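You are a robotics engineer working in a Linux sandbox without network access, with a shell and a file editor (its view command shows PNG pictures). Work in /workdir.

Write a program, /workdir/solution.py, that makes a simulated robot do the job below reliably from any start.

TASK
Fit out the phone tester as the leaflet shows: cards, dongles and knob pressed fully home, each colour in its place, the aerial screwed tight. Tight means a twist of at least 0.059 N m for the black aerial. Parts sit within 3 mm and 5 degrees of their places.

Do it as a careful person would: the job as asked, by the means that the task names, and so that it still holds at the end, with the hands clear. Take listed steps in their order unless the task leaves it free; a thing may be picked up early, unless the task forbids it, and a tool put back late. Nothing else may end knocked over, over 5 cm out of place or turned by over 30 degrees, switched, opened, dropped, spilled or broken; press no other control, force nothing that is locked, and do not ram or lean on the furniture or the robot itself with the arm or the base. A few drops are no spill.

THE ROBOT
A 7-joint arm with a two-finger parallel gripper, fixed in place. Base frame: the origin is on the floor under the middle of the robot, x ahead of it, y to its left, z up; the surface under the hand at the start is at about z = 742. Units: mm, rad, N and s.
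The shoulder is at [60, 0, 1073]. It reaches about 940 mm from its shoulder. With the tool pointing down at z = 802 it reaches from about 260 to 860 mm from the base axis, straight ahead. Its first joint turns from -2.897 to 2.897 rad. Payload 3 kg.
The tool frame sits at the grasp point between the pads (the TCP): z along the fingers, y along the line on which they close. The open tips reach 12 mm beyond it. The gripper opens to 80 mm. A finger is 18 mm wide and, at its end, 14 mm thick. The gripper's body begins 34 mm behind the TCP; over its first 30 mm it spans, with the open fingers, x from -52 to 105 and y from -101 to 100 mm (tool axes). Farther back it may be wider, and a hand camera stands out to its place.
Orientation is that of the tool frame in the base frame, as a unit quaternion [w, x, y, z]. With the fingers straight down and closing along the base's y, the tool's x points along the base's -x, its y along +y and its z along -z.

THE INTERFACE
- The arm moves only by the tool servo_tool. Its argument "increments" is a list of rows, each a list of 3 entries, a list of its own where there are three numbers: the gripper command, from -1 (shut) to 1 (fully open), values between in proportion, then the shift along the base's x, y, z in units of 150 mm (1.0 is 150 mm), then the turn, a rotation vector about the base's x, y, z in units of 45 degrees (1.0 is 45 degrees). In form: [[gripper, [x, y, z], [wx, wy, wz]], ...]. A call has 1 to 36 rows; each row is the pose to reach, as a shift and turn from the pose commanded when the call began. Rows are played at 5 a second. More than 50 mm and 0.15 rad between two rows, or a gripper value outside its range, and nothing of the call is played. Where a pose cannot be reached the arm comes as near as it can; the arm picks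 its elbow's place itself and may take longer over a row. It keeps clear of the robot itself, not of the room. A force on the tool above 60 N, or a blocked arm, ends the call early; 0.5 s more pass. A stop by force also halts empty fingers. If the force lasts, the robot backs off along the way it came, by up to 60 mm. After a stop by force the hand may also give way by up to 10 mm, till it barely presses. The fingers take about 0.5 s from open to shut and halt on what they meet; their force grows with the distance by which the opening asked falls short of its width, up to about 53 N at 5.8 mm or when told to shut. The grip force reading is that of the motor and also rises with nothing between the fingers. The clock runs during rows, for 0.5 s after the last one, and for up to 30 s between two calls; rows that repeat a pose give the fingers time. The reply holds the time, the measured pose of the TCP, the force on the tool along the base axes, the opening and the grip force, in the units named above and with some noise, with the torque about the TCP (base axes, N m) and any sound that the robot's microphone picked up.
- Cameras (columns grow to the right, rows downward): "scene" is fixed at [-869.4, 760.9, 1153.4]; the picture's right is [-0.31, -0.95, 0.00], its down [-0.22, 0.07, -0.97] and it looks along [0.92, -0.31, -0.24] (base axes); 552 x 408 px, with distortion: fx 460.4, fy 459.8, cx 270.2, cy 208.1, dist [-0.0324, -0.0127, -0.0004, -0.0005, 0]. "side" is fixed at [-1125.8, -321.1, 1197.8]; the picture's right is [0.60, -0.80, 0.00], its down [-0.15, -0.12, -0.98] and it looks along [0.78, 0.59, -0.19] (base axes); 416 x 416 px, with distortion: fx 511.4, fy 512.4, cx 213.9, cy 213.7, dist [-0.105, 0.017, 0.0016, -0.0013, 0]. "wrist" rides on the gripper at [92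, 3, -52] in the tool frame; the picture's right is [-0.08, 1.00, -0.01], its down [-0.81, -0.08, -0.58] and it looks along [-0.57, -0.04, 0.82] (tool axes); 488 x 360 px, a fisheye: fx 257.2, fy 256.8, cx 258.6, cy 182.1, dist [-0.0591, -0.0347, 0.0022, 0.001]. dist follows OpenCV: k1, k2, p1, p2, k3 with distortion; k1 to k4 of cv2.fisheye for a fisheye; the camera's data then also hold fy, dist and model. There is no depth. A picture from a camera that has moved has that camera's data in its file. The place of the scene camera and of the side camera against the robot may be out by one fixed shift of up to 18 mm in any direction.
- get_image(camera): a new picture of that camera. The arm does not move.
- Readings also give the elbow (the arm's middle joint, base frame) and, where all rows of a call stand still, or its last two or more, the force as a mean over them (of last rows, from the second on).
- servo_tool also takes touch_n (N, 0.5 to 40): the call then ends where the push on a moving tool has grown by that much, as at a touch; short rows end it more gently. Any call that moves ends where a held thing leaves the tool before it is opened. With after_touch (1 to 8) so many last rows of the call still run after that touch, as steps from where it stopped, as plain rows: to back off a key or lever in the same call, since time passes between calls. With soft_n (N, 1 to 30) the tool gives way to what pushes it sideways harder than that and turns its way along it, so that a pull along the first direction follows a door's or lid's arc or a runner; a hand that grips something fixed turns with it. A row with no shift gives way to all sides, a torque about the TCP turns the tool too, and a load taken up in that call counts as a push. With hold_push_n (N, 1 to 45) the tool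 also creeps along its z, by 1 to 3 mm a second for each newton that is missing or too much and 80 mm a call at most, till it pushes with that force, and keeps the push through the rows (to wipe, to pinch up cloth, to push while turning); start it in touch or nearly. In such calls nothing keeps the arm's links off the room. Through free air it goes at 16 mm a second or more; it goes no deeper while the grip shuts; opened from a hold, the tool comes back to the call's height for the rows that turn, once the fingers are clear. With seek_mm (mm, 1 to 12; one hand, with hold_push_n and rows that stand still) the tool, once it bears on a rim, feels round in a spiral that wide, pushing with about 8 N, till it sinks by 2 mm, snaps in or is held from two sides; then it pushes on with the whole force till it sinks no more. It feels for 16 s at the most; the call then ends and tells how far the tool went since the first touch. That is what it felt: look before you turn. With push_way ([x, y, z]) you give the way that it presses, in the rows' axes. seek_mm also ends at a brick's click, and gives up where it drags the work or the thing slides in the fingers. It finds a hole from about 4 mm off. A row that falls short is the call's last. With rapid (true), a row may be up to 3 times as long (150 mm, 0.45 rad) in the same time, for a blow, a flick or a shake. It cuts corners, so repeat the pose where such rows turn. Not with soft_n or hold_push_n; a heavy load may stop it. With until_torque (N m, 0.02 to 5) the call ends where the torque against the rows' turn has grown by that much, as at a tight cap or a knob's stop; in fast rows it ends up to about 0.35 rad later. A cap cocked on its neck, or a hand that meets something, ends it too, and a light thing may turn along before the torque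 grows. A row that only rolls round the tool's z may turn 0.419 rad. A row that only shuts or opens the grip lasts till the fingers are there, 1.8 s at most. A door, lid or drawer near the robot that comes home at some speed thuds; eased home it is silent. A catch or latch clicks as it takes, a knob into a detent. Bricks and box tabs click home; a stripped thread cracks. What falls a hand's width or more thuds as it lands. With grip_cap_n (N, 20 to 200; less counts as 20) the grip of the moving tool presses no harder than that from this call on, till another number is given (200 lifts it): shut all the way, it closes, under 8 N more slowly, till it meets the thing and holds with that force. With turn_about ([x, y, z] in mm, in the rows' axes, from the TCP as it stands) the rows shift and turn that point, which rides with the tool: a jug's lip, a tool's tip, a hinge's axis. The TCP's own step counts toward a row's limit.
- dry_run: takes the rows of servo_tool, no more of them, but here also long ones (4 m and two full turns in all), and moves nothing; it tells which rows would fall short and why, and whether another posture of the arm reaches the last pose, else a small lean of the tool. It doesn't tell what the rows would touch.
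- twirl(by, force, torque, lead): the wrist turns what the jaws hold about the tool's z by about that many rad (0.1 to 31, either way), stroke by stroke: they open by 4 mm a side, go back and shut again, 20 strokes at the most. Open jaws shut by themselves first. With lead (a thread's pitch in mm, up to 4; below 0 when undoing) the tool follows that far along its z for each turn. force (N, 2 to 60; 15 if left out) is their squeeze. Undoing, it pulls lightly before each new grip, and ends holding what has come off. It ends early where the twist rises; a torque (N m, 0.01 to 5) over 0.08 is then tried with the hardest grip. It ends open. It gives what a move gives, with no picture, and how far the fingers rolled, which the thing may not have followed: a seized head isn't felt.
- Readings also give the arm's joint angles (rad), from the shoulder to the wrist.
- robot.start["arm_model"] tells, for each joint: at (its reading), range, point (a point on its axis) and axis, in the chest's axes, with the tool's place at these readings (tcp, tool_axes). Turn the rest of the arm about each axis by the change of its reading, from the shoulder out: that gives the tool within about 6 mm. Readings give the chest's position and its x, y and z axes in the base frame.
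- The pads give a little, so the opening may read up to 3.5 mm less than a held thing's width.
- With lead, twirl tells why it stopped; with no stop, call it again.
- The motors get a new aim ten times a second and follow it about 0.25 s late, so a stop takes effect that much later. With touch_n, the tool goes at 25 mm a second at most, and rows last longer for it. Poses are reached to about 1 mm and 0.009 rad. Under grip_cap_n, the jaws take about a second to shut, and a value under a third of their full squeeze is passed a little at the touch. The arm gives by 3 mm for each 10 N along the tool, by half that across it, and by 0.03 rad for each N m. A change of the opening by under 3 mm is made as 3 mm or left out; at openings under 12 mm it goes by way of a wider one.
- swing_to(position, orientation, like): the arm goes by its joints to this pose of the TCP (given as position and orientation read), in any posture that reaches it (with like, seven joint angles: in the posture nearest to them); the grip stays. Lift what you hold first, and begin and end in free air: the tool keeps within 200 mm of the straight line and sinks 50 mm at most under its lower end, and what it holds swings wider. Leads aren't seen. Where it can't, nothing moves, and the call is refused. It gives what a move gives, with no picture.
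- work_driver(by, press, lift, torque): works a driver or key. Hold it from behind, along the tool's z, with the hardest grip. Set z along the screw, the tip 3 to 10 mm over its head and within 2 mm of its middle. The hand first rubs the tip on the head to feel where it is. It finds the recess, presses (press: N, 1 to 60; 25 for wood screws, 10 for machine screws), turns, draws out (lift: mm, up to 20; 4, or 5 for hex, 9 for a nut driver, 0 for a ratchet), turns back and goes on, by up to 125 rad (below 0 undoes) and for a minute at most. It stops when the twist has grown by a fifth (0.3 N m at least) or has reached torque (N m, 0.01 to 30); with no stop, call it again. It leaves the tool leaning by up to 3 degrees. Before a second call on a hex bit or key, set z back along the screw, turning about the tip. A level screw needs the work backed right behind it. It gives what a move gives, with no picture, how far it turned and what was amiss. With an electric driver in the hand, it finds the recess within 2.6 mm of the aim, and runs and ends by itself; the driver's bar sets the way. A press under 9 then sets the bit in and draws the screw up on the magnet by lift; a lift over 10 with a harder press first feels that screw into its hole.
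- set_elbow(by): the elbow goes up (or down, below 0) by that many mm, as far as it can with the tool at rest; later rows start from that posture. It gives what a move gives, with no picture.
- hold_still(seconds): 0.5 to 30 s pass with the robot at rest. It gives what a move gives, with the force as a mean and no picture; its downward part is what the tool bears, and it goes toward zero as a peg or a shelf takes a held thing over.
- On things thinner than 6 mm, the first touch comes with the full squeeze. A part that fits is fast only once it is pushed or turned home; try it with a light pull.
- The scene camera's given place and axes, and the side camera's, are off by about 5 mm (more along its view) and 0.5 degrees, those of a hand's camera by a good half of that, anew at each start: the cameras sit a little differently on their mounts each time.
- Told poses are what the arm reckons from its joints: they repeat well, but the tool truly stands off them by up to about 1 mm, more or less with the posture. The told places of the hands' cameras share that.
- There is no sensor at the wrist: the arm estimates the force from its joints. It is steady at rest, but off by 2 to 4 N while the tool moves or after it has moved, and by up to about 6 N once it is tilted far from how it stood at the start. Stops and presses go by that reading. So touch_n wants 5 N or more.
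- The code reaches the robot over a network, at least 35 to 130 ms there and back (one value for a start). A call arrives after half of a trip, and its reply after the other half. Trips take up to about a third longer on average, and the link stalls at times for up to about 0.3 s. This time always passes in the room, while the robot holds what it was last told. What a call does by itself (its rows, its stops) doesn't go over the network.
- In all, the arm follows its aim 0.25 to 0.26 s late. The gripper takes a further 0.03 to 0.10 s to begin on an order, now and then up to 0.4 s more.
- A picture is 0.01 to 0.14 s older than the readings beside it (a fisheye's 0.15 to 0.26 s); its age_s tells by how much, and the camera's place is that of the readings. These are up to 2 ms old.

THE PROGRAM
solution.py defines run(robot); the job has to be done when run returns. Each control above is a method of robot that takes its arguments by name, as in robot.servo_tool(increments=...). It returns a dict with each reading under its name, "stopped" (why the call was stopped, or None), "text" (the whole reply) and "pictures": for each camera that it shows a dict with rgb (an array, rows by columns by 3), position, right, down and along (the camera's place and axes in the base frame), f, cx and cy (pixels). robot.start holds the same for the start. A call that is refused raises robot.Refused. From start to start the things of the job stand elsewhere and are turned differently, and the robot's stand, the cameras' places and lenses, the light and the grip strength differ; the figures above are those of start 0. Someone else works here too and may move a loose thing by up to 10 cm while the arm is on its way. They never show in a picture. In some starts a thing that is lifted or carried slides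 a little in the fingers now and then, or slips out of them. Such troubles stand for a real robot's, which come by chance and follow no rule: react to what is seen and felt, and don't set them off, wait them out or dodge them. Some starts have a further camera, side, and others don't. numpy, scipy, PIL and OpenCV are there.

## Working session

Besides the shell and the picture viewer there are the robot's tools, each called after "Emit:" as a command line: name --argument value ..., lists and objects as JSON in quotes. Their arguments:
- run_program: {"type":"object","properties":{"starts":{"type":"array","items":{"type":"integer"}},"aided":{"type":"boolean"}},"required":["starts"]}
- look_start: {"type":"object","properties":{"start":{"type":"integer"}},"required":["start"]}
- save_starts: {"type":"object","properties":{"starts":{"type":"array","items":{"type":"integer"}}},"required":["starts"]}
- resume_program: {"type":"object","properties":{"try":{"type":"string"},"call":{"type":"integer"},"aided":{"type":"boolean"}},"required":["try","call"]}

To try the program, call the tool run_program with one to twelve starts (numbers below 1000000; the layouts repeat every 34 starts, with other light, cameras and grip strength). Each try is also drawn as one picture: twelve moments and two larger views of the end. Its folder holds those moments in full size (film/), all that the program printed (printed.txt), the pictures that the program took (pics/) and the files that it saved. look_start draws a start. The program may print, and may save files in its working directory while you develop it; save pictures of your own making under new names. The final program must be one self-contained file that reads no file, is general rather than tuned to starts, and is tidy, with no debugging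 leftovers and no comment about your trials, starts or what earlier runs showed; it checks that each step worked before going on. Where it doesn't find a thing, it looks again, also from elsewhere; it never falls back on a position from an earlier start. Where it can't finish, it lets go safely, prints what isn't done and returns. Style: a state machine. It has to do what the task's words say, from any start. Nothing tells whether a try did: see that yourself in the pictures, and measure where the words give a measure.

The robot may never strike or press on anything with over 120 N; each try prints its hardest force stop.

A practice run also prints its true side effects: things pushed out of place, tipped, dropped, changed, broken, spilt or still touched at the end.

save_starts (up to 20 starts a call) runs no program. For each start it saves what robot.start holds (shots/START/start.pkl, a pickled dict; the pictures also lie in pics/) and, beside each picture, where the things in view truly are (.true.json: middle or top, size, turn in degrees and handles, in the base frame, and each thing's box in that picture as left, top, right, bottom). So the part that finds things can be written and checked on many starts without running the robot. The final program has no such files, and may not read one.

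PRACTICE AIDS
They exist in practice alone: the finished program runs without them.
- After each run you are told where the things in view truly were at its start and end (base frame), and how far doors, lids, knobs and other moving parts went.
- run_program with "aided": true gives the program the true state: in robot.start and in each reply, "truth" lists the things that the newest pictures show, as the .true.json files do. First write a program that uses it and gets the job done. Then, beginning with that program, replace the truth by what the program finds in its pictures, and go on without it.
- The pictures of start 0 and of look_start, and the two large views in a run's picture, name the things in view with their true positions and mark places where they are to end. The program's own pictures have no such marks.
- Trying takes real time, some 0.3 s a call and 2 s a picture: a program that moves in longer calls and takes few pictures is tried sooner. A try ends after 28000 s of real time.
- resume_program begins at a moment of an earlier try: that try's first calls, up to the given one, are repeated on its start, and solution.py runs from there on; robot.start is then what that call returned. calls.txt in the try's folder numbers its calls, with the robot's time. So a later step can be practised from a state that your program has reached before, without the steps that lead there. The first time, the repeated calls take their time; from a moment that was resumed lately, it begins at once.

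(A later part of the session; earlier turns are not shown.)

View /workdir/v/w0.png

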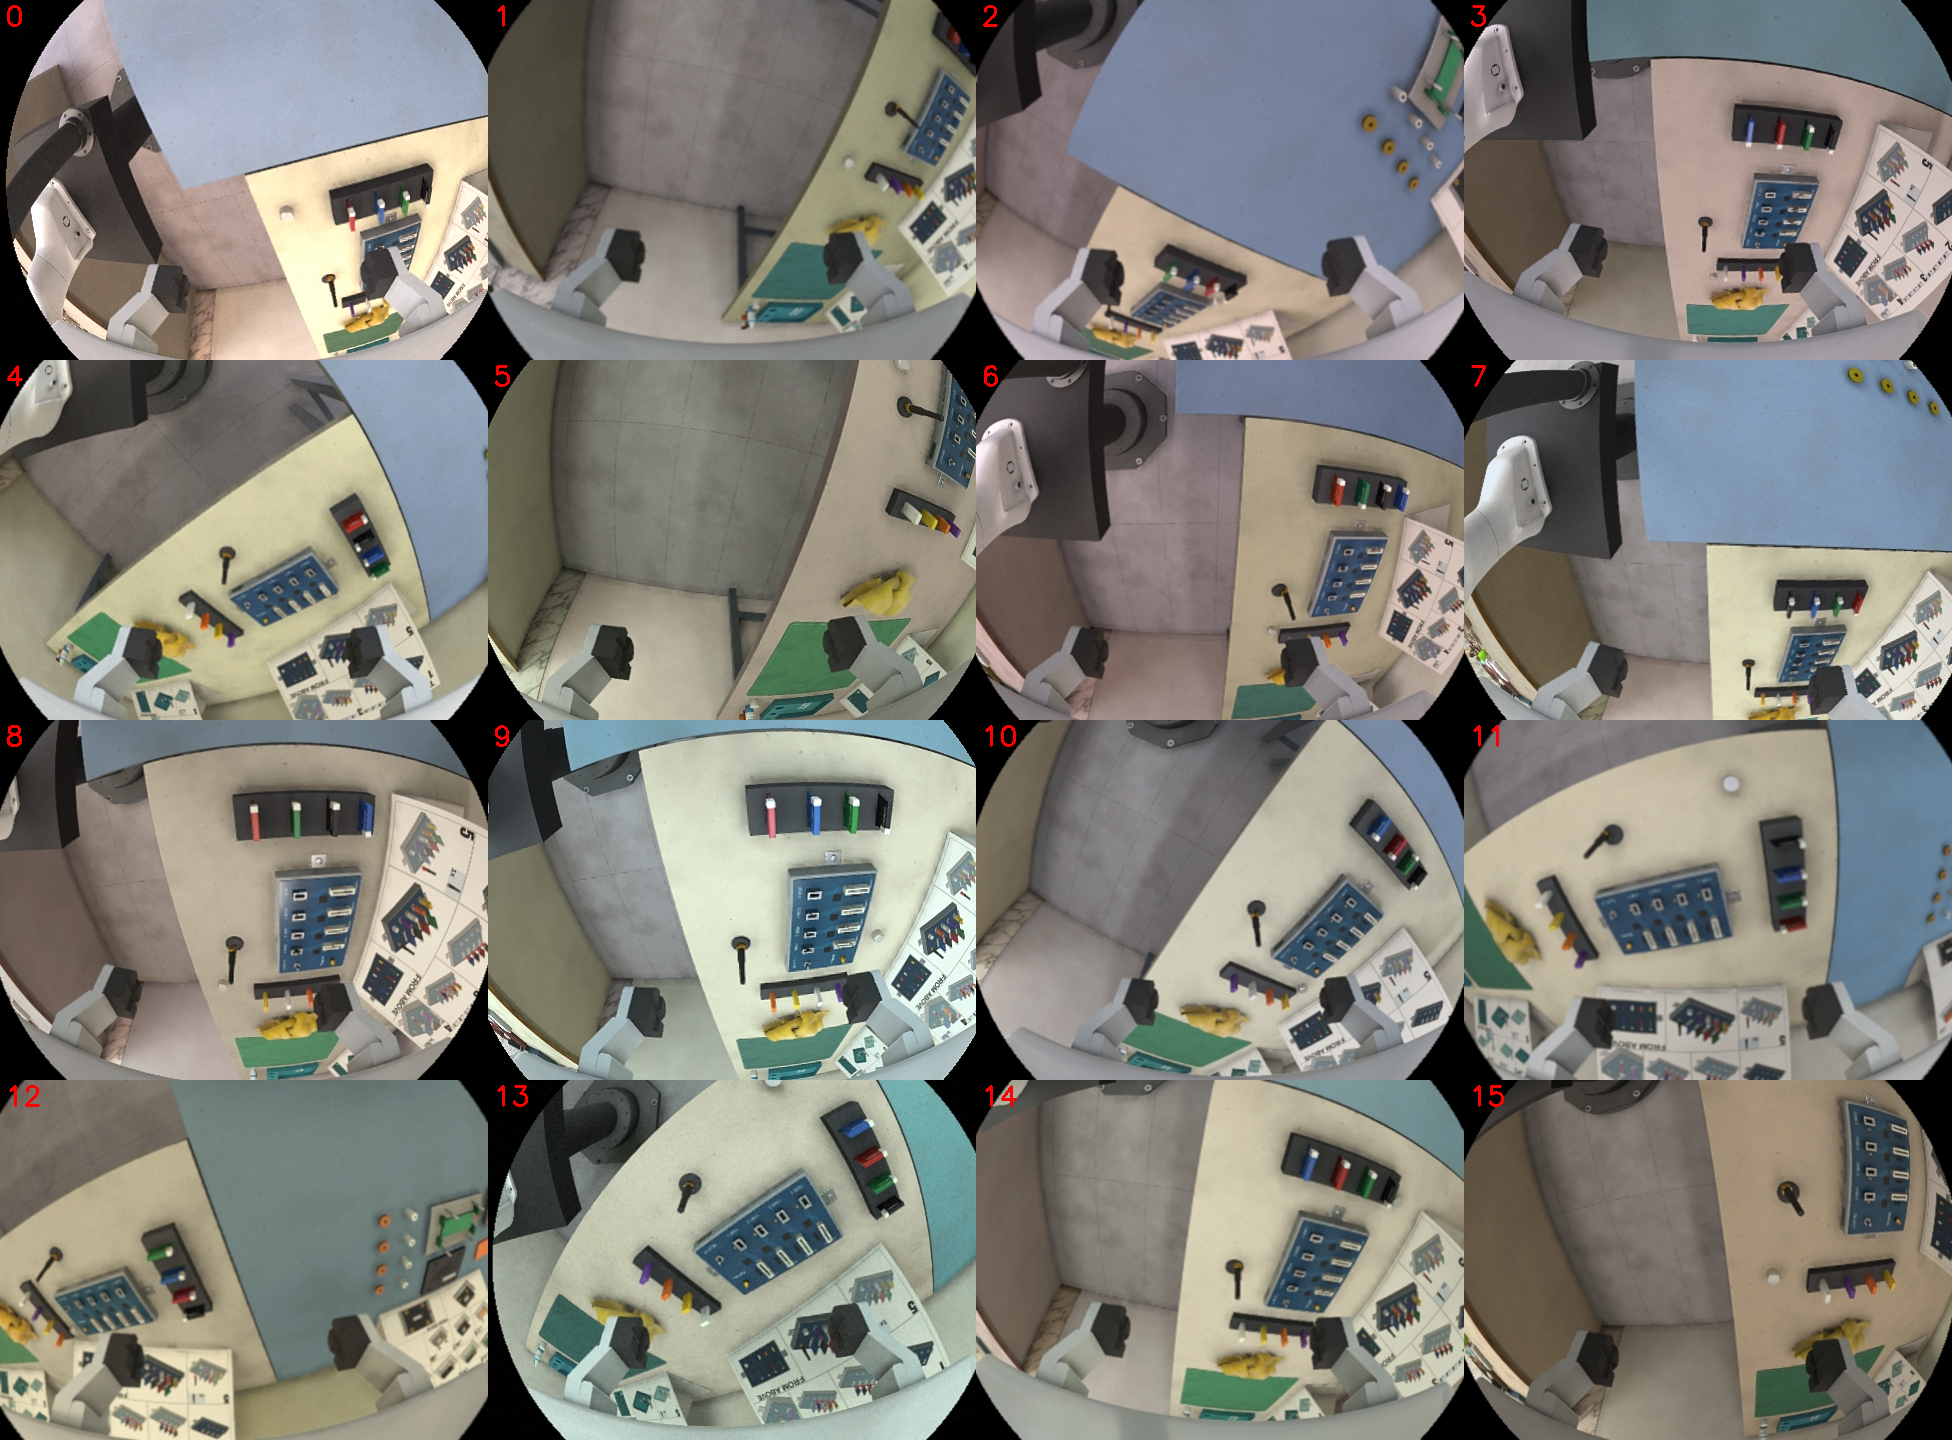

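View /workdir/v/s0.png

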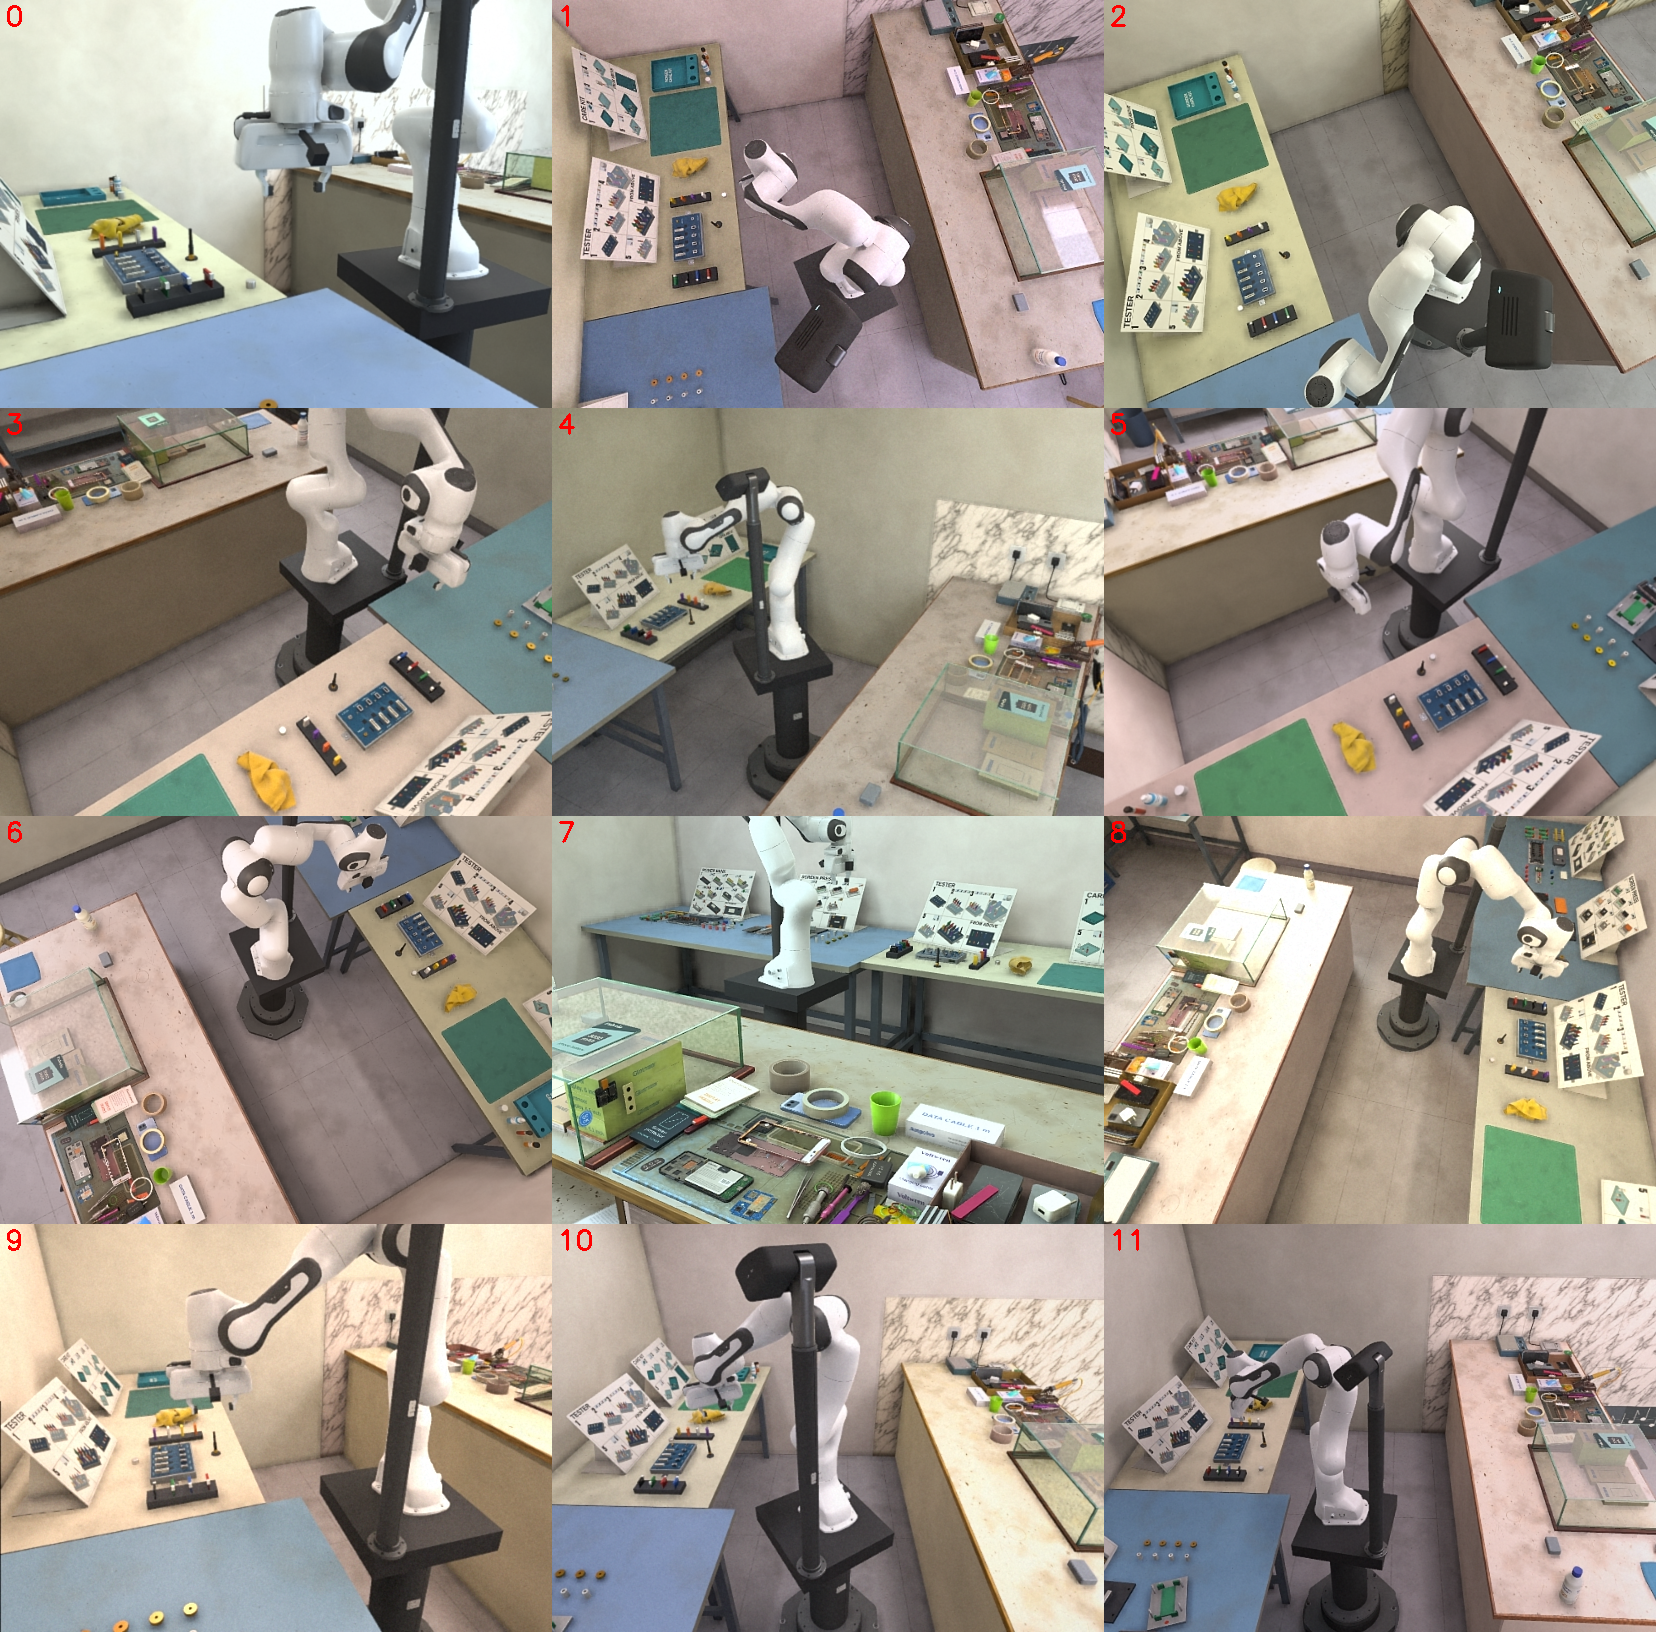

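```bash
cd /workdir; grep -ho '{"name": "tester leaflet[^}]*}' shots/*/pics/*.true.json; grep -ho '"name": "[^"]*"' shots/*/pics/*.true.json | sort | uniq -c
python3 - <<'E'
import pickle,numpy as np
from scipy.spatial.transform import Rotation as R
for s in range(0,34,3):
    st=pickle.load(open(f'/workdir/shots/{s}/start.pkl','rb'))
    w=st['pictures']['wrist']; q=st['orientation']; Rm=R.from_quat(q[1:]+q[:1]).as_matrix()
    print(s,(Rm.T@(w['position']-st['position'])).round(1),(Rm.T@w['along']).round(3),(Rm.T@w['right']).round(3),w['f'],w['cx'],w['cy'],w['dist'],st['joint angles'],st['chest position'])
E
```

```text
{"name": "tester leaflet", "centre": [267.0, 853.0, 887.0], "size": [442.0, 203.0, 279.0], "yaw": 0.0, "tilt": 0, "foot_top_z": [747.0, 1027.0], "box": [-15, 148, 77, 339]}
{"name": "tester leaflet", "centre": [267.0, 853.0, 887.0], "size": [442.0, 203.0, 279.0], "yaw": 0.0, "tilt": 0, "foot_top_z": [747.0, 1027.0], "box": [66, 147, 188, 265]}
{"name": "tester leaflet", "centre": [267.0, 853.0, 887.0], "size": [442.0, 203.0, 279.0], "yaw": 0.0, "tilt": 0, "foot_top_z": [747.0, 1027.0], "box": [329, 38, 512, 357]}
{"name": "tester leaflet", "centre": [587.0, 697.0, 884.0], "size": [446.0, 205.0, 282.0], "yaw": 0.0, "tilt": 0, "foot_top_z": [743.0, 1025.0], "box": [404, 191, 519, 375]}
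{"name": "tester leaflet", "centre": [587.0, 697.0, 884.0], "size": [446.0, 205.0, 282.0], "yaw": 0.0, "tilt": 0, "foot_top_z": [743.0, 1025.0], "box": [330, 183, 400, 276]}
{"name": "tester leaflet", "centre": [587.0, 697.0, 884.0], "size": [446.0, 205.0, 282.0], "yaw": 0.0, "tilt": 0, "foot_top_z": [743.0, 1025.0], "box": [245, 179, 427, 356]}
{"name": "tester leaflet", "centre": [228.0, 879.0, 879.0], "size": [440.0, 202.0, 278.0], "yaw": 11.0, "tilt": 0, "foot_top_z": [740.0, 1018.0], "box": [450, 164, 540, 284]}
{"name": "tester leaflet", "centre": [228.0, 879.0, 879.0], "size": [440.0, 202.0, 278.0], "yaw": 11.0, "tilt": 0, "foot_top_z": [740.0, 1018.0], "box": [275, 271, 400, 379]}
{"name": "tester leaflet", "centre": [228.0, 879.0, 879.0], "size": [440.0, 202.0, 278.0], "yaw": 11.0, "tilt": 0, "foot_top_z": [740.0, 1018.0], "box": [325, 51, 493, 377]}
    111 "name": "black aerial"
    111 "name": "black test card"
    111 "name": "blue test card"
    111 "name": "green test card"
    111 "name": "orange dongle"
      3 "name": "press base"
    108 "name": "purple dongle"
    111 "name": "red test card"
    111 "name": "silver knob"
      9 "name": "tester leaflet"
    111 "name": "white dongle"
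    111 "name": "yellow dongle"
0 [ 91.8   3.9 -51.4] [-0.575 -0.04   0.817] [-0.086  0.996 -0.012] 257.2 258.6 182.1 [-0.0591 -0.0347  0.0022  0.001 ] [1.986, 0.012, 0.021, 2.25, 0.0, 0.878, 2.007] [0.1, 0.2, 1072.9]
3 [ 85.3   4.8 -49.8] [-0.596  0.     0.803] [0.066 0.997 0.048] 252.0 239.6 178.4 [-0.0398 -0.0111  0.0015  0.0022] [1.114, -0.354, 0.466, 2.498, 0.19, 0.972, 1.445] [0.1, 0.0, 1073.0]
6 [ 89.5   3.7 -53.8] [-0.505  0.062  0.861] [ 0.071  0.997 -0.03 ] 259.3 242.9 179.4 [-0.0356 -0.0232  0.0033  0.0003] [1.147, -0.49, 0.494, 2.524, 0.257, 1.072, 1.464] [0.1, -0.1, 1073.2]
9 [ 92.6  -3.6 -48.7] [-0.596 -0.024  0.803] [-0.063  0.998 -0.016] 263.0 247.1 179.5 [-0.0391 -0.0154  0.0026  0.0006] [1.363, 0.021, 0.014, 2.239, -0.002, 0.881, 1.377] [0.1, 0.1, 1072.9]
12 [ 89.6  -3.5 -53.4] [-0.574  0.067  0.816] [-0.016  0.996 -0.093] 262.3 240.8 179.4 [-0.032  -0.0093  0.0054  0.0011] [0.063, -0.614, 0.007, 2.702, 0.005, 1.054, 0.068] [0.0, -0.0, 1073.0]
15 [ 85.5   1.8 -47.3] [-0.578 -0.06   0.814] [-0.016  0.998  0.062] 266.7 237.4 178.9 [-0.0751 -0.0337  0.0013  0.0014] [1.011, -0.042, 0.04, 2.335, 0.002, 0.848, 1.049] [-0.3, -0.0, 1072.8]
18 [ 87.4  -0.5 -53.9] [-0.565 -0.052  0.824] [0.006 0.998 0.067] 257.8 239.9 181.0 [-0.0233 -0.0081  0.0054 -0.0004] [1.838, -0.201, 0.166, 2.353, 0.038, 0.988, 1.979] [0.0, -0.0, 1072.8]
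21 [ 87.9   5.9 -50.7] [-0.551  0.04   0.834] [0.077 0.997 0.003] 243.4 236.9 182.3 [-0.0213 -0.0345  0.0062  0.0006] [-1.0, -0.11, -0.058, 2.351, -0.009, 0.901, -1.052] [0.1, 0.0, 1073.0]
24 [ 87.7   6.2 -52.6] [-0.594 -0.019  0.804] [0.008 0.999 0.03 ] 271.9 242.0 178.8 [-0.0444 -0.0252  0.0052  0.0004] [1.918, -0.136, 0.106, 2.159, 0.016, 1.117, 2.019] [-0.0, 0.1, 1072.9]
27 [ 92.3   6.1 -51.4] [-0.515  0.053  0.856] [-0.056  0.994 -0.095] 243.2 250.6 188.5 [-0.0297 -0.0279  0.0052  0.0023] [0.991, -0.063, 0.01, 2.327, 0.0, 0.88, 1.002] [0.0, -0.0, 1073.0]
30 [ 87.8  -3.  -48.8] [-0.577  0.056  0.815] [ 0.02   0.998 -0.055] 263.6 243.1 181.6 [-0.0388 -0.0202  0.0033  0.0009] [0.867, -0.408, 0.784, 2.299, 0.311, 1.161, 1.478] [0.0, 0.0, 1073.0]
33 [ 94.6   6.4 -51.6] [-0.498 -0.051  0.866] [0.005 0.998 0.062] 248.4 236.5 178.2 [-0.0438 -0.0113  0.0023  0.001 ] [0.658, -0.283, 0.003, 2.592, 0.002, 0.833, 0.66] [-0.1, 0.1, 1072.9]
```

Emit:
look_start --start 11

```text
time_s: 0.0
position: [480.8, -209.2, 1029.5]
orientation: [0.0, 0.0, 1.0, 0.0]
ft_force: [0.0, 0.0, 0.0]
moment: [0.0, 0.0, 0.0]
width: 80.0
finger_force: 0.0
joint angles: [0.478, -0.297, -0.909, 2.381, -0.284, 0.965, -0.246]
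elbow: [50.9, -78.0, 1390.1]
chest position: [-0.1, -0.0, 1073.0]
chest axes: [[1.0, 0.0003, 0.0], [-0.0003, 1.0, 0.0], [0.0, 0.0, 1.0]]
pictures: runs/003_start11/pics/000_scene.png, runs/003_start11/pics/000_wrist.png, runs/003_start11/pics/000_side.png
```

```bash
cd /workdir; mkdir -p dev; cat > dev/base.py <<'E'
import numpy as np, cv2, pickle, time
from scipy.spatial.transform import Rotation as Rot

def quat_R(q): return Rot.from_quat([q[1],q[2],q[3],q[0]]).as_matrix()
def down(psi,pitch=0.0):
    """tool down, camera looking towards heading psi; pitch>0 raises the gaze"""
    return Rot.from_euler('z',psi).as_matrix()@Rot.from_euler('y',-pitch).as_matrix()@np.diag([-1.,1,-1])
def wrap(a): return (a+np.pi)%(2*np.pi)-np.pi
class Arm:
    def __init__(s,robot):
        s.r=robot; s.last=robot.start
        s.p=np.array(s.last['position'],float); s.R=quat_R(s.last['orientation']); s.g=1.0 if s.last['width']>70 else (-1 if s.last['finger_force']>10 else s.last['width']/40-1)
    def log(s,tag=''):
        r=s.last
        print(tag,'t',r['time_s'],'p',r['position'],'q',r['orientation'],'F',r['ft_force'],'M',r['moment'],'w',r['width'],r['finger_force'],'stop',r['stopped'],'j',r['joint angles'],list(r.get('pictures',{})))
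    def move(s,p=None,R=None,w=None,step=45,hold=0,**kw):
        p=s.p if p is None else np.array(p,float); R=s.R if R is None else R
        if w is not None: s.g=float(np.clip(w/40-1,-1,1))
        d=p-s.p; rv=Rot.from_matrix(R@s.R.T).as_rotvec()
        n=int(max(1,np.ceil(np.linalg.norm(d)/step),np.ceil(np.linalg.norm(rv)/0.14)))
        rows=[[s.g,list(d*i/n/150),list(rv*i/n/(np.pi/4))] for i in range(1,n+1)]
        rows+=rows[-1:]*hold
        s.last=s.r.servo_tool(increments=rows,**kw)
        if s.last['stopped']:
            s.p=np.array(s.last['position'],float); s.R=quat_R(s.last['orientation'])
        else: s.p,s.R=p,R
        s.log('mv'+str(p.round(1)))
        return s.last
    def pic(s,cam='wrist'):
        r=s.r.get_image(camera=cam); return r['pictures'][cam]
def station(truth):
    th={t['name']:t for t in truth}
    c=np.array([t['centre'] for n,t in th.items() if 'card' in n]); d=np.array([t['centre'] for n,t in th.items() if 'dongle' in n])
    cm,dm=c.mean(0),d.mean(0); u=dm-cm; u[2]=0; u/=np.linalg.norm(u); v=np.array([-u[1],u[0],0])
    m=(cm+dm)/2; m[2]=th['silver knob']['foot_top_z'][0]
    return th,m,u,v
E
cat dev/base.py > solution.py; cat >> solution.py <<'E'
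def run(robot):
    print(robot.start['truth'])
    tr=robot.start['truth']
    if isinstance(tr,dict): tr=tr['things']
    th,m,u,v=station(tr); z=np.array([0,0,1.]); psi=np.arctan2(v[1],v[0])
    P=lambda a,b,c:m+a*u+b*v+c*z
    a=Arm(robot)
    a.move(P(0,-60,230),down(psi),hold=2); print(a.last['text']); a.pic()
    a.move(P(0,60,270),down(psi,0.35),hold=2); a.pic()
    for uu in (-130,0,130):
        a.move(P(uu,170,270),down(psi,0.4),hold=2); a.pic()
    for uu in (130,0,-130):
        a.move(P(uu,90,130),down(psi,0.4),hold=2); a.pic()
    a.move(P(-185,0,110),down(psi),hold=2); a.pic()
    a.move(P(-185,0,90),down(psi+np.pi/2),hold=2); a.pic()
    a.move(P(-50,0,70),down(psi),hold=2); a.pic()
    a.move(P(50,0,100),down(psi),hold=2); a.pic()
    a.move(P(185,0,100),down(psi),hold=2); a.pic()
    a.move(P(185,0,90),down(psi+np.pi/2),hold=2); a.pic()
    a.move(P(80,0,70),down(psi+np.pi/2),hold=2); a.pic()
    a.move(P(80,0,120))
    a.move(P(40,-140,110),down(psi),hold=2); a.pic()
    k=np.array(th['silver knob']['centre'])
    a.move(k+[0,0,110]); a.move(k+[0,0,30],hold=2); a.pic()
    a.move(k+[0,0,150])
E
```

```text
(no output)
```

Emit:
run_program --starts '[0]' --aided true

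```text
start 0: the program ran to its end; ended at 42 s after 37 calls; force stops 0; side effects: none; picture: runs/004_start0/film.png
truly, at the start (base frame, mm): green test card middle [-6.0, 685.0, 771.0], turned 102.0 degrees; red test card middle [13.0, 593.0, 771.0], turned 102.0 degrees; black test card middle [-16.0, 731.0, 771.0], turned -78.0 degrees; blue test card middle [3.0, 640.0, 771.0], turned 102.0 degrees; yellow dongle middle [356.0, 762.0, 774.0], turned 102.0 degrees; orange dongle middle [346.0, 808.0, 774.0], turned -78.0 degrees; white dongle middle [366.0, 716.0, 774.0], turned 102.0 degrees; purple dongle middle [375.0, 670.0, 774.0], turned -78.0 degrees; black aerial middle [234.0, 593.0, 787.0], turned 3.0 degrees; silver knob middle [25.0, 498.0, 750.0], turned -90.0 degrees
truly, at the end (base frame, mm): green test card middle [-6.0, 685.0, 771.0], turned 102.0 degrees; red test card middle [13.0, 593.0, 771.0], turned 102.0 degrees; black test card middle [-16.0, 731.0, 771.0], turned -78.0 degrees; blue test card middle [3.0, 640.0, 771.0], turned 102.0 degrees; yellow dongle middle [356.0, 762.0, 774.0], turned 102.0 degrees; orange dongle middle [346.0, 808.0, 774.0], turned -78.0 degrees; white dongle middle [366.0, 716.0, 774.0], turned 102.0 degrees; purple dongle middle [375.0, 670.0, 774.0], turned -78.0 degrees; black aerial middle [234.0, 593.0, 787.0], turned 3.0 degrees; silver knob middle [25.0, 498.0, 750.0], turned -90.0 degrees
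04] w 80.1 0.2 stop None j [1.829, 0.716, -0.058, 1.691, 0.087, 0.337, -0.061] []
mv[ -1.4 662.3 852. ] t 16.7 p [-126.5, 634.8, 852.5] q [-0.001, 0.776, -0.631, -0.001] F [0.8, -0.2, -1.2] M [0.09, 0.2, -0.24] w 80.1 0.1 stop None j [1.93, 0.62, -0.08, 1.77, 0.068, 0.752, 0.037] []
mv[ -1.4 662.3 832. ] t 20.2 p [-126.1, 635.1, 832.0] q [0.0, 0.995, 0.103, 0.0] F [-0.5, -0.8, -1.8] M [0.14, -0.06, -0.04] w 80.1 0.0 stop None j [1.674, 0.668, 0.201, 1.761, -0.185, 0.731, -1.379] []
mv[130.7 690.3 812. ] t 23.6 p [6.5, 663.1, 811.8] q [-0.001, 0.776, -0.63, 0.0] F [-0.3, -0.5, -2.1] M [0.04, -0.04, -0.14] w 80.1 0.1 stop None j [1.749, 0.707, -0.106, 1.742, 0.105, 0.696, -0.19] []
mv[228.5 711.  842. ] t 25.3 p [104.2, 683.8, 841.6] q [-0.001, 0.776, -0.63, 0.0] F [-0.3, 0.3, -1.2] M [-0.07, -0.06, -0.16] w 80.1 0.1 stop None j [1.623, 0.705, -0.134, 1.655, 0.12, 0.787, -0.344] []
mv[360.6 739.  842. ] t 26.9 p [235.6, 711.8, 842.0] q [0.0, 0.777, -0.629, 0.0] F [-0.2, 0.2, -1.9] M [-0.08, -0.04, -0.23] w 80.1 0.1 stop None j [1.445, 0.857, -0.154, 1.382, 0.147, 0.916, -0.527] []
mv[360.6 739.  832. ] t 30.4 p [235.9, 711.9, 831.9] q [0.001, 0.994, 0.105, 0.002] F [2.0, 1.2, -1.7] M [-0.04, 0.11, -0.19] w 80.1 0.0 stop None j [1.22, 0.873, 0.143, 1.379, -0.145, 0.901, -1.95] []
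mv[257.9 717.2 812. ] t 32.0 p [133.2, 690.3, 811.9] q [0.001, 0.994, 0.105, 0.002] F [2.6, 1.6, -1.1] M [0.06, 0.21, -0.24] w 80.1 0.0 stop None j [1.344, 0.787, 0.143, 1.595, -0.15, 0.77, -1.799] []
mv[257.9 717.2 862. ] t 33.0 p [132.6, 689.4, 861.7] q [0.001, 0.994, 0.105, 0.002] F [1.2, 0.7, -1.9] M [0.04, 0.13, -0.34] w 80.1 0.1 stop None j [1.326, 0.696, 0.164, 1.613, -0.145, 0.845, -1.801] []
mv[247.8 572.  852. ] t 36.4 p [122.9, 545.2, 852.3] q [-0.001, 0.777, -0.629, 0.0] F [1.0, 2.2, -3.1] M [-0.1, 0.18, -0.12] w 80.1 0.1 stop None j [1.559, 0.356, -0.099, 2.229, 0.063, 0.559, -0.368] []
mv[ 25. 498. 860.] t 39.0 p [-98.9, 471.2, 859.9] q [-0.001, 0.777, -0.629, 0.0] F [0.5, 0.9, -0.6] M [0.0, 0.01, 0.0] w 80.1 0.1 stop None j [1.874, 0.225, 0.021, 2.41, -0.012, 0.506, 0.124] []
mv[ 25. 498. 780.] t 41.1 p [-100.2, 470.9, 780.0] q [-0.001, 0.778, -0.629, 0.0] F [-0.4, 0.8, -1.1] M [0.1, -0.09, -0.15] w 80.1 0.0 stop None j [1.911, 0.436, -0.01, 2.381, 0.01, 0.325, 0.11] []
mv[ 25. 498. 900.] t 42.4 p [-100.0, 470.8, 900.0] q [-0.001, 0.777, -0.629, 0.0] F [0.5, 0.1, -1.9] M [-0.02, -0.02, -0.22] w 80.1 0.1 stop None j [1.887, 0.129, 0.012, 2.407, -0.005, 0.604, 0.122] []
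```

```bash
cd /workdir; head -c 6000 runs/004_start0/printed.txt | cut -c1-400; ls runs/004_start0 runs/004_start0/pics; cut -c1-200 runs/004_start0/calls.txt | head -20
```

```text
[{'name': 'green test card', 'centre': [-6.0, 685.0, 771.0], 'size': [7.0, 41.0, 50.0], 'yaw': 102.0, 'tilt': 1, 'foot_top_z': [746.0, 796.0]}, {'name': 'red test card', 'centre': [13.0, 593.0, 771.0], 'size': [7.0, 41.0, 50.0], 'yaw': 102.0, 'tilt': 1, 'foot_top_z': [746.0, 796.0]}, {'name': 'black test card', 'centre': [-16.0, 731.0, 771.0], 'size': [7.0, 41.0, 50.0], 'yaw': -78.0, 'tilt': 1, 'f
mv[192.1 641.9 972. ] t 3.6 p [192.2, 641.9, 971.9] q [0.0, 0.776, -0.631, -0.002] F [0.2, 0.0, -1.4] M [0.07, 0.05, -0.16] w 80.1 0.0 stop None j [1.461, 0.421, -0.106, 1.754, 0.056, 0.967, -0.445] []
time_s: 3.6
position: [192.2, 641.9, 971.9]
orientation: [0.0, 0.776, -0.631, -0.002]
ft_force: [0.2, 0.0, -1.4]
mean force: [0.23, 0.39, -1.54]
moment: [0.07, 0.05, -0.16]
width: 80.1
finger_force: 0.0
joint angles: [1.461, 0.421, -0.106, 1.754, 0.056, 0.967, -0.445]
elbow: [90.9, 202.1, 1328.1]
joints allow a turn about the tool's z of: [2.967, -3.316]
chest position: [0.1, 0.2, 1072.9]
chest axes: [[1.0, 0.0, 0.0], [0.0, 1.0, 0.0], [0.0, 0.0, 1.0]]
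mv[ 167.2  759.3 1012. ] t 5.2 p [167.2, 759.1, 1012.2] q [-0.108, 0.765, -0.62, -0.135] F [2.3, 1.2, 0.1] M [-0.14, 0.09, -0.11] w 80.1 0.2 stop None j [1.447, 0.578, -0.042, 1.496, 0.215, 0.754, -0.496] []
mv[  17.2  840.  1012. ] t 7.0 p [16.7, 839.3, 1012.2] q [-0.126, 0.76, -0.618, -0.154] F [1.8, 0.5, -0.8] M [0.06, 0.12, -0.11] w 80.1 0.2 stop None j [1.63, 0.843, -0.028, 1.073, 0.11, 0.833, -0.22] []
mv[ 144.4  866.9 1012. ] t 8.8 p [144.3, 867.0, 1011.8] q [-0.126, 0.761, -0.618, -0.154] F [1.1, 0.8, 0.4] M [-0.11, -0.01, -0.06] w 80.1 0.1 stop None j [1.447, 1.148, 0.012, 0.525, 0.127, 1.091, -0.365] []
mv[ 271.6  893.9 1012. ] t 9.7 p [146.6, 866.8, 1011.2] q [-0.125, 0.761, -0.618, -0.153] F [1.1, 1.5, -1.4] M [-0.11, 0.02, 0.08] w 80.1 0.1 stop None j [1.443, 1.166, 0.012, 0.494, 0.126, 1.107, -0.367] []
mv[288.1 815.6 872. ] t 11.8 p [163.4, 788.1, 872.0] q [-0.127, 0.76, -0.618, -0.154] F [0.5, 0.8, 0.2] M [0.01, -0.1, -0.07] w 80.1 0.1 stop None j [1.372, 0.853, 0.075, 1.426, 0.171, 0.494, -0.503] []
mv[161.  788.7 872. ] t 13.5 p [36.4, 761.1, 871.9] q [-0.126, 0.761, -0.618, -0.153] F [0.3, 1.7, -1.4] M [-0.08, -0.05, 0.07] w 80.1 0.0 stop None j [1.592, 0.747, 0.012, 1.627, 0.157, 0.379, -0.314] []
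mv[ 33.8 761.7 872. ] t 15.1 p [-91.3, 734.3, 872.1] q [-0.126, 0.761, -0.618, -0.153] F [1.3, 3.7, 0.2] M [-0.23, 0.02, -0.04] w 80.1 0.2 stop None j [1.829, 0.716, -0.058, 1.691, 0.087, 0.337, -0.061] []
mv[ -1.4 662.3 852. ] t 16.7 p [-126.5, 634.8, 852.5] q [-0.001, 0.776, -0.631, -0.001] F [0.8, -0.2, -1.2] M [0.09, 0.2, -0.24] w 80.1 0.1 stop None j [1.93, 0.62, -0.08, 1.77, 0.068, 0.752, 0.037] []
mv[ -1.4 662.3 832. ] t 20.2 p [-126.1, 635.1, 832.0] q [0.0, 0.995, 0.103, 0.0] F [-0.5, -0.8, -1.8] M [0.14, -0.06, -0.04] w 80.1 0.0 stop None j [1.674, 0.668, 0.201, 1.761, -0.185, 0.731, -1.379] []
mv[130.7 690.3 812. ] t 23.6 p [6.5, 663.1, 811.8] q [-0.001, 0.776, -0.63, 0.0] F [-0.3, -0.5, -2.1] M [0.04, -0.04, -0.14] w 80.1 0.1 stop None j [1.749, 0.707, -0.106, 1.742, 0.105, 0.696, -0.19] []
mv[228.5 711.  842. ] t 25.3 p [104.2, 683.8, 841.6] q [-0.001, 0.776, -0.63, 0.0] F [-0.3, 0.3, -1.2] M [-0.07, -0.06, -0.16] w 80.1 0.1 stop None j [1.623, 0.705, -0.134, 1.655, 0.12, 0.787, -0.344] []
mv[360.6 739.  842. ] t 26.9 p [235.6, 711.8, 842.0] q [0.0, 0.777, -0.629, 0.0] F [-0.2, 0.2, -1.9] M [-0.08, -0.04, -0.23] w 80.1 0.1 stop None j [1.445, 0.857, -0.154, 1.382, 0.147, 0.916, -0.527] []
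mv[360.6 739.  832. ] t 30.4 p [235.9, 711.9, 831.9] q [0.001, 0.994, 0.105, 0.002] F [2.0, 1.2, -1.7] M [-0.04, 0.11, -0.19] w 80.1 0.0 stop None j [1.22, 0.873, 0.143, 1.379, -0.145, 0.901, -1.95] []
mv[257.9 717.2 812. ] t 32.0 p [133.2, 690.3, 811.9] q [0.001, 0.994, 0.105, 0.002] F [2.6, 1.6, -1.1] M [0.06, 0.21, -0.24] w 80.1 0.0 stop None j [1.344, 0.787, 0.143, 1.595, -0.15, 0.77, -1.799] []
mv[257.9 717.2 862. ] t 33.0 p [132.6, 689.4, 861.7] q [0.001, 0.994, 0.105, 0.002] F [1.2, 0.7, -1.9] M [0.04, 0.13, -0.34] w 80.1 0.1 stop None j [1.326, 0.696, 0.164, 1.613, -0.145, 0.845, -1.801] []
mv[247.8 572.  852. ] t 36.4 p [122.9, 545.2, 852.3] q [-0.001, 0.777, -0.629, 0.0] F [1.0, 2.2, -3.1] M [-0.1, 0.18, -0.12] w 80.1 0.1 stop None j [1.559, 0.356, -0.099, 2.229, 0.063, 0.559, -0.368] []
mv[ 25. 498. 860.] t 39.0 p [-98.9, 471.2, 859.9] q [-0.001, 0.777, -0.629, 0.0] F [0.5, 0.9, -0.6] M [0.0, 0.01, 0.0] w 80.1 0.1 stop None j [1.874, 0.225, 0.021, 2.41, -0.012, 0.506, 0.124] []
mv[ 25. 498. 780.] t 41.1 p [-100.2, 470.9, 780.0] q [-0.001, 0.778, -0.629, 0.0] F [-0.4, 0.8, -1.1] M [0.1, -0.09, -0.15] w 80.1 0.0 stop None j [1.911, 0.436, -0.01, 2.381, 0.01, 0.325, 0.11] []
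mv[ 25. 498. 900.] t 42.4 p [-100.0, 470.8, 900.0] q [-0.001, 0.777, -0.629, 0.0] F [0.5, 0.1, -1.9] M [-0.02, -0.02, -0.22] w 80.1 0.1 stop None j [1.887, 0.129, 0.012, 2.407, -0.005, 0.604, 0.122] []
runs/004_start0:
calls.txt
film
film.png
pics
printed.txt
solution.py

runs/004_start0/pics:
000_scene.json
000_scene.png
000_side.json
000_side.png
000_wrist.json
000_wrist.png
002_wrist.json
002_wrist.png
005_wrist.json
005_wrist.png
007_wrist.json
007_wrist.png
009_wrist.json
009_wrist.png
011_wrist.json
011_wrist.png
014_wrist.json
014_wrist.png
016_wrist.json
016_wrist.png
018_wrist.json
018_wrist.png
020_wrist.json
020_wrist.png
023_wrist.json
023_wrist.png
025_wrist.json
025_wrist.png
028_wrist.json
028_wrist.png
030_wrist.json
030_wrist.png
033_wrist.json
033_wrist.png
035_wrist.json
035_wrist.png
039_wrist.json
039_wrist.png
042_wrist.json
042_wrist.png
1 3.6 s servo_tool
2 3.6 s get_image
3 5.2 s servo_tool
4 5.3 s get_image
5 7.0 s servo_tool
6 7.1 s get_image
7 8.8 s servo_tool
8 8.9 s get_image
9 9.7 s servo_tool
10 9.7 s get_image
11 11.8 s servo_tool
12 11.9 s get_image
13 13.5 s servo_tool
14 13.5 s get_image
15 15.1 s servo_tool
16 15.2 s get_image
17 16.7 s servo_tool
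18 16.8 s get_image
19 20.2 s servo_tool
20 20.3 s get_image
```

View /workdir/runs/004_start0/film.png

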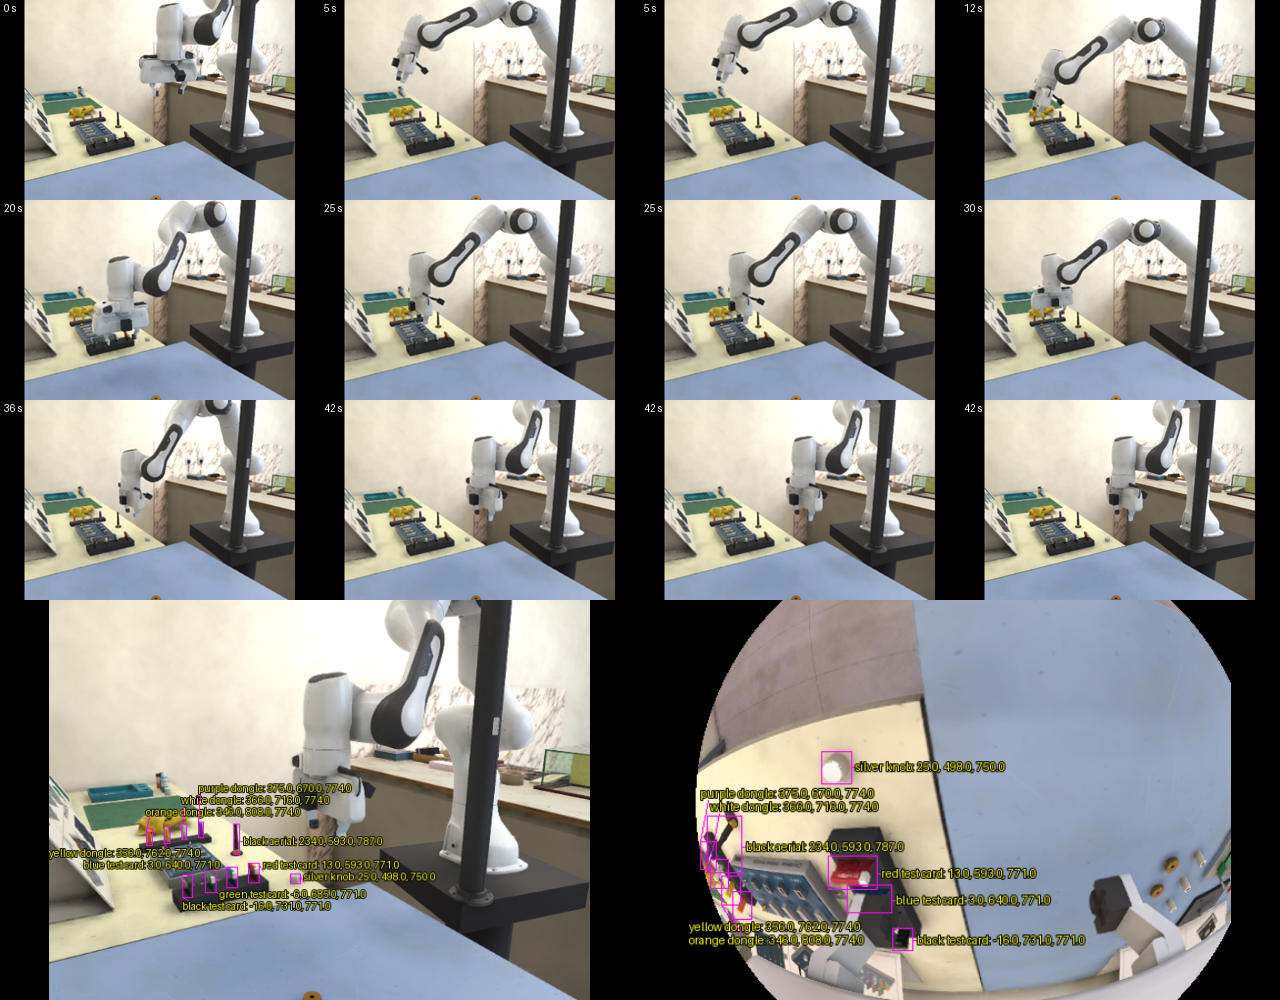

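```bash
cd /workdir; cat > dev/sheet.py <<'E'
import cv2,sys,numpy as np
out,cols,sc=sys.argv[1],int(sys.argv[2]),float(sys.argv[3])
ims=[]
for f in sys.argv[4:]:
    im=cv2.imread(f)
    if 'wrist' in f: im=im[::-1,::-1]
    im=cv2.resize(im,None,fx=sc,fy=sc,interpolation=cv2.INTER_CUBIC).copy()
    cv2.putText(im,f.split('/')[-1][:-4],(5,18),0,0.55,(0,255,255),1); ims.append(im)
h=max(i.shape[0] for i in ims); w=max(i.shape[1] for i in ims)
ims=[np.pad(i,((0,h-i.shape[0]),(0,w-i.shape[1]),(0,0))) for i in ims]
while len(ims)%cols: ims.append(ims[0]*0)
cv2.imwrite(out,np.vstack([np.hstack(ims[i:i+cols]) for i in range(0,len(ims),cols)]))
E
cd runs/004_start0/pics; python3 /workdir/dev/sheet.py /workdir/v/a.png 2 2 002_wrist.png 005_wrist.png 009_wrist.png 014_wrist.png
```

```text
(no output)
```

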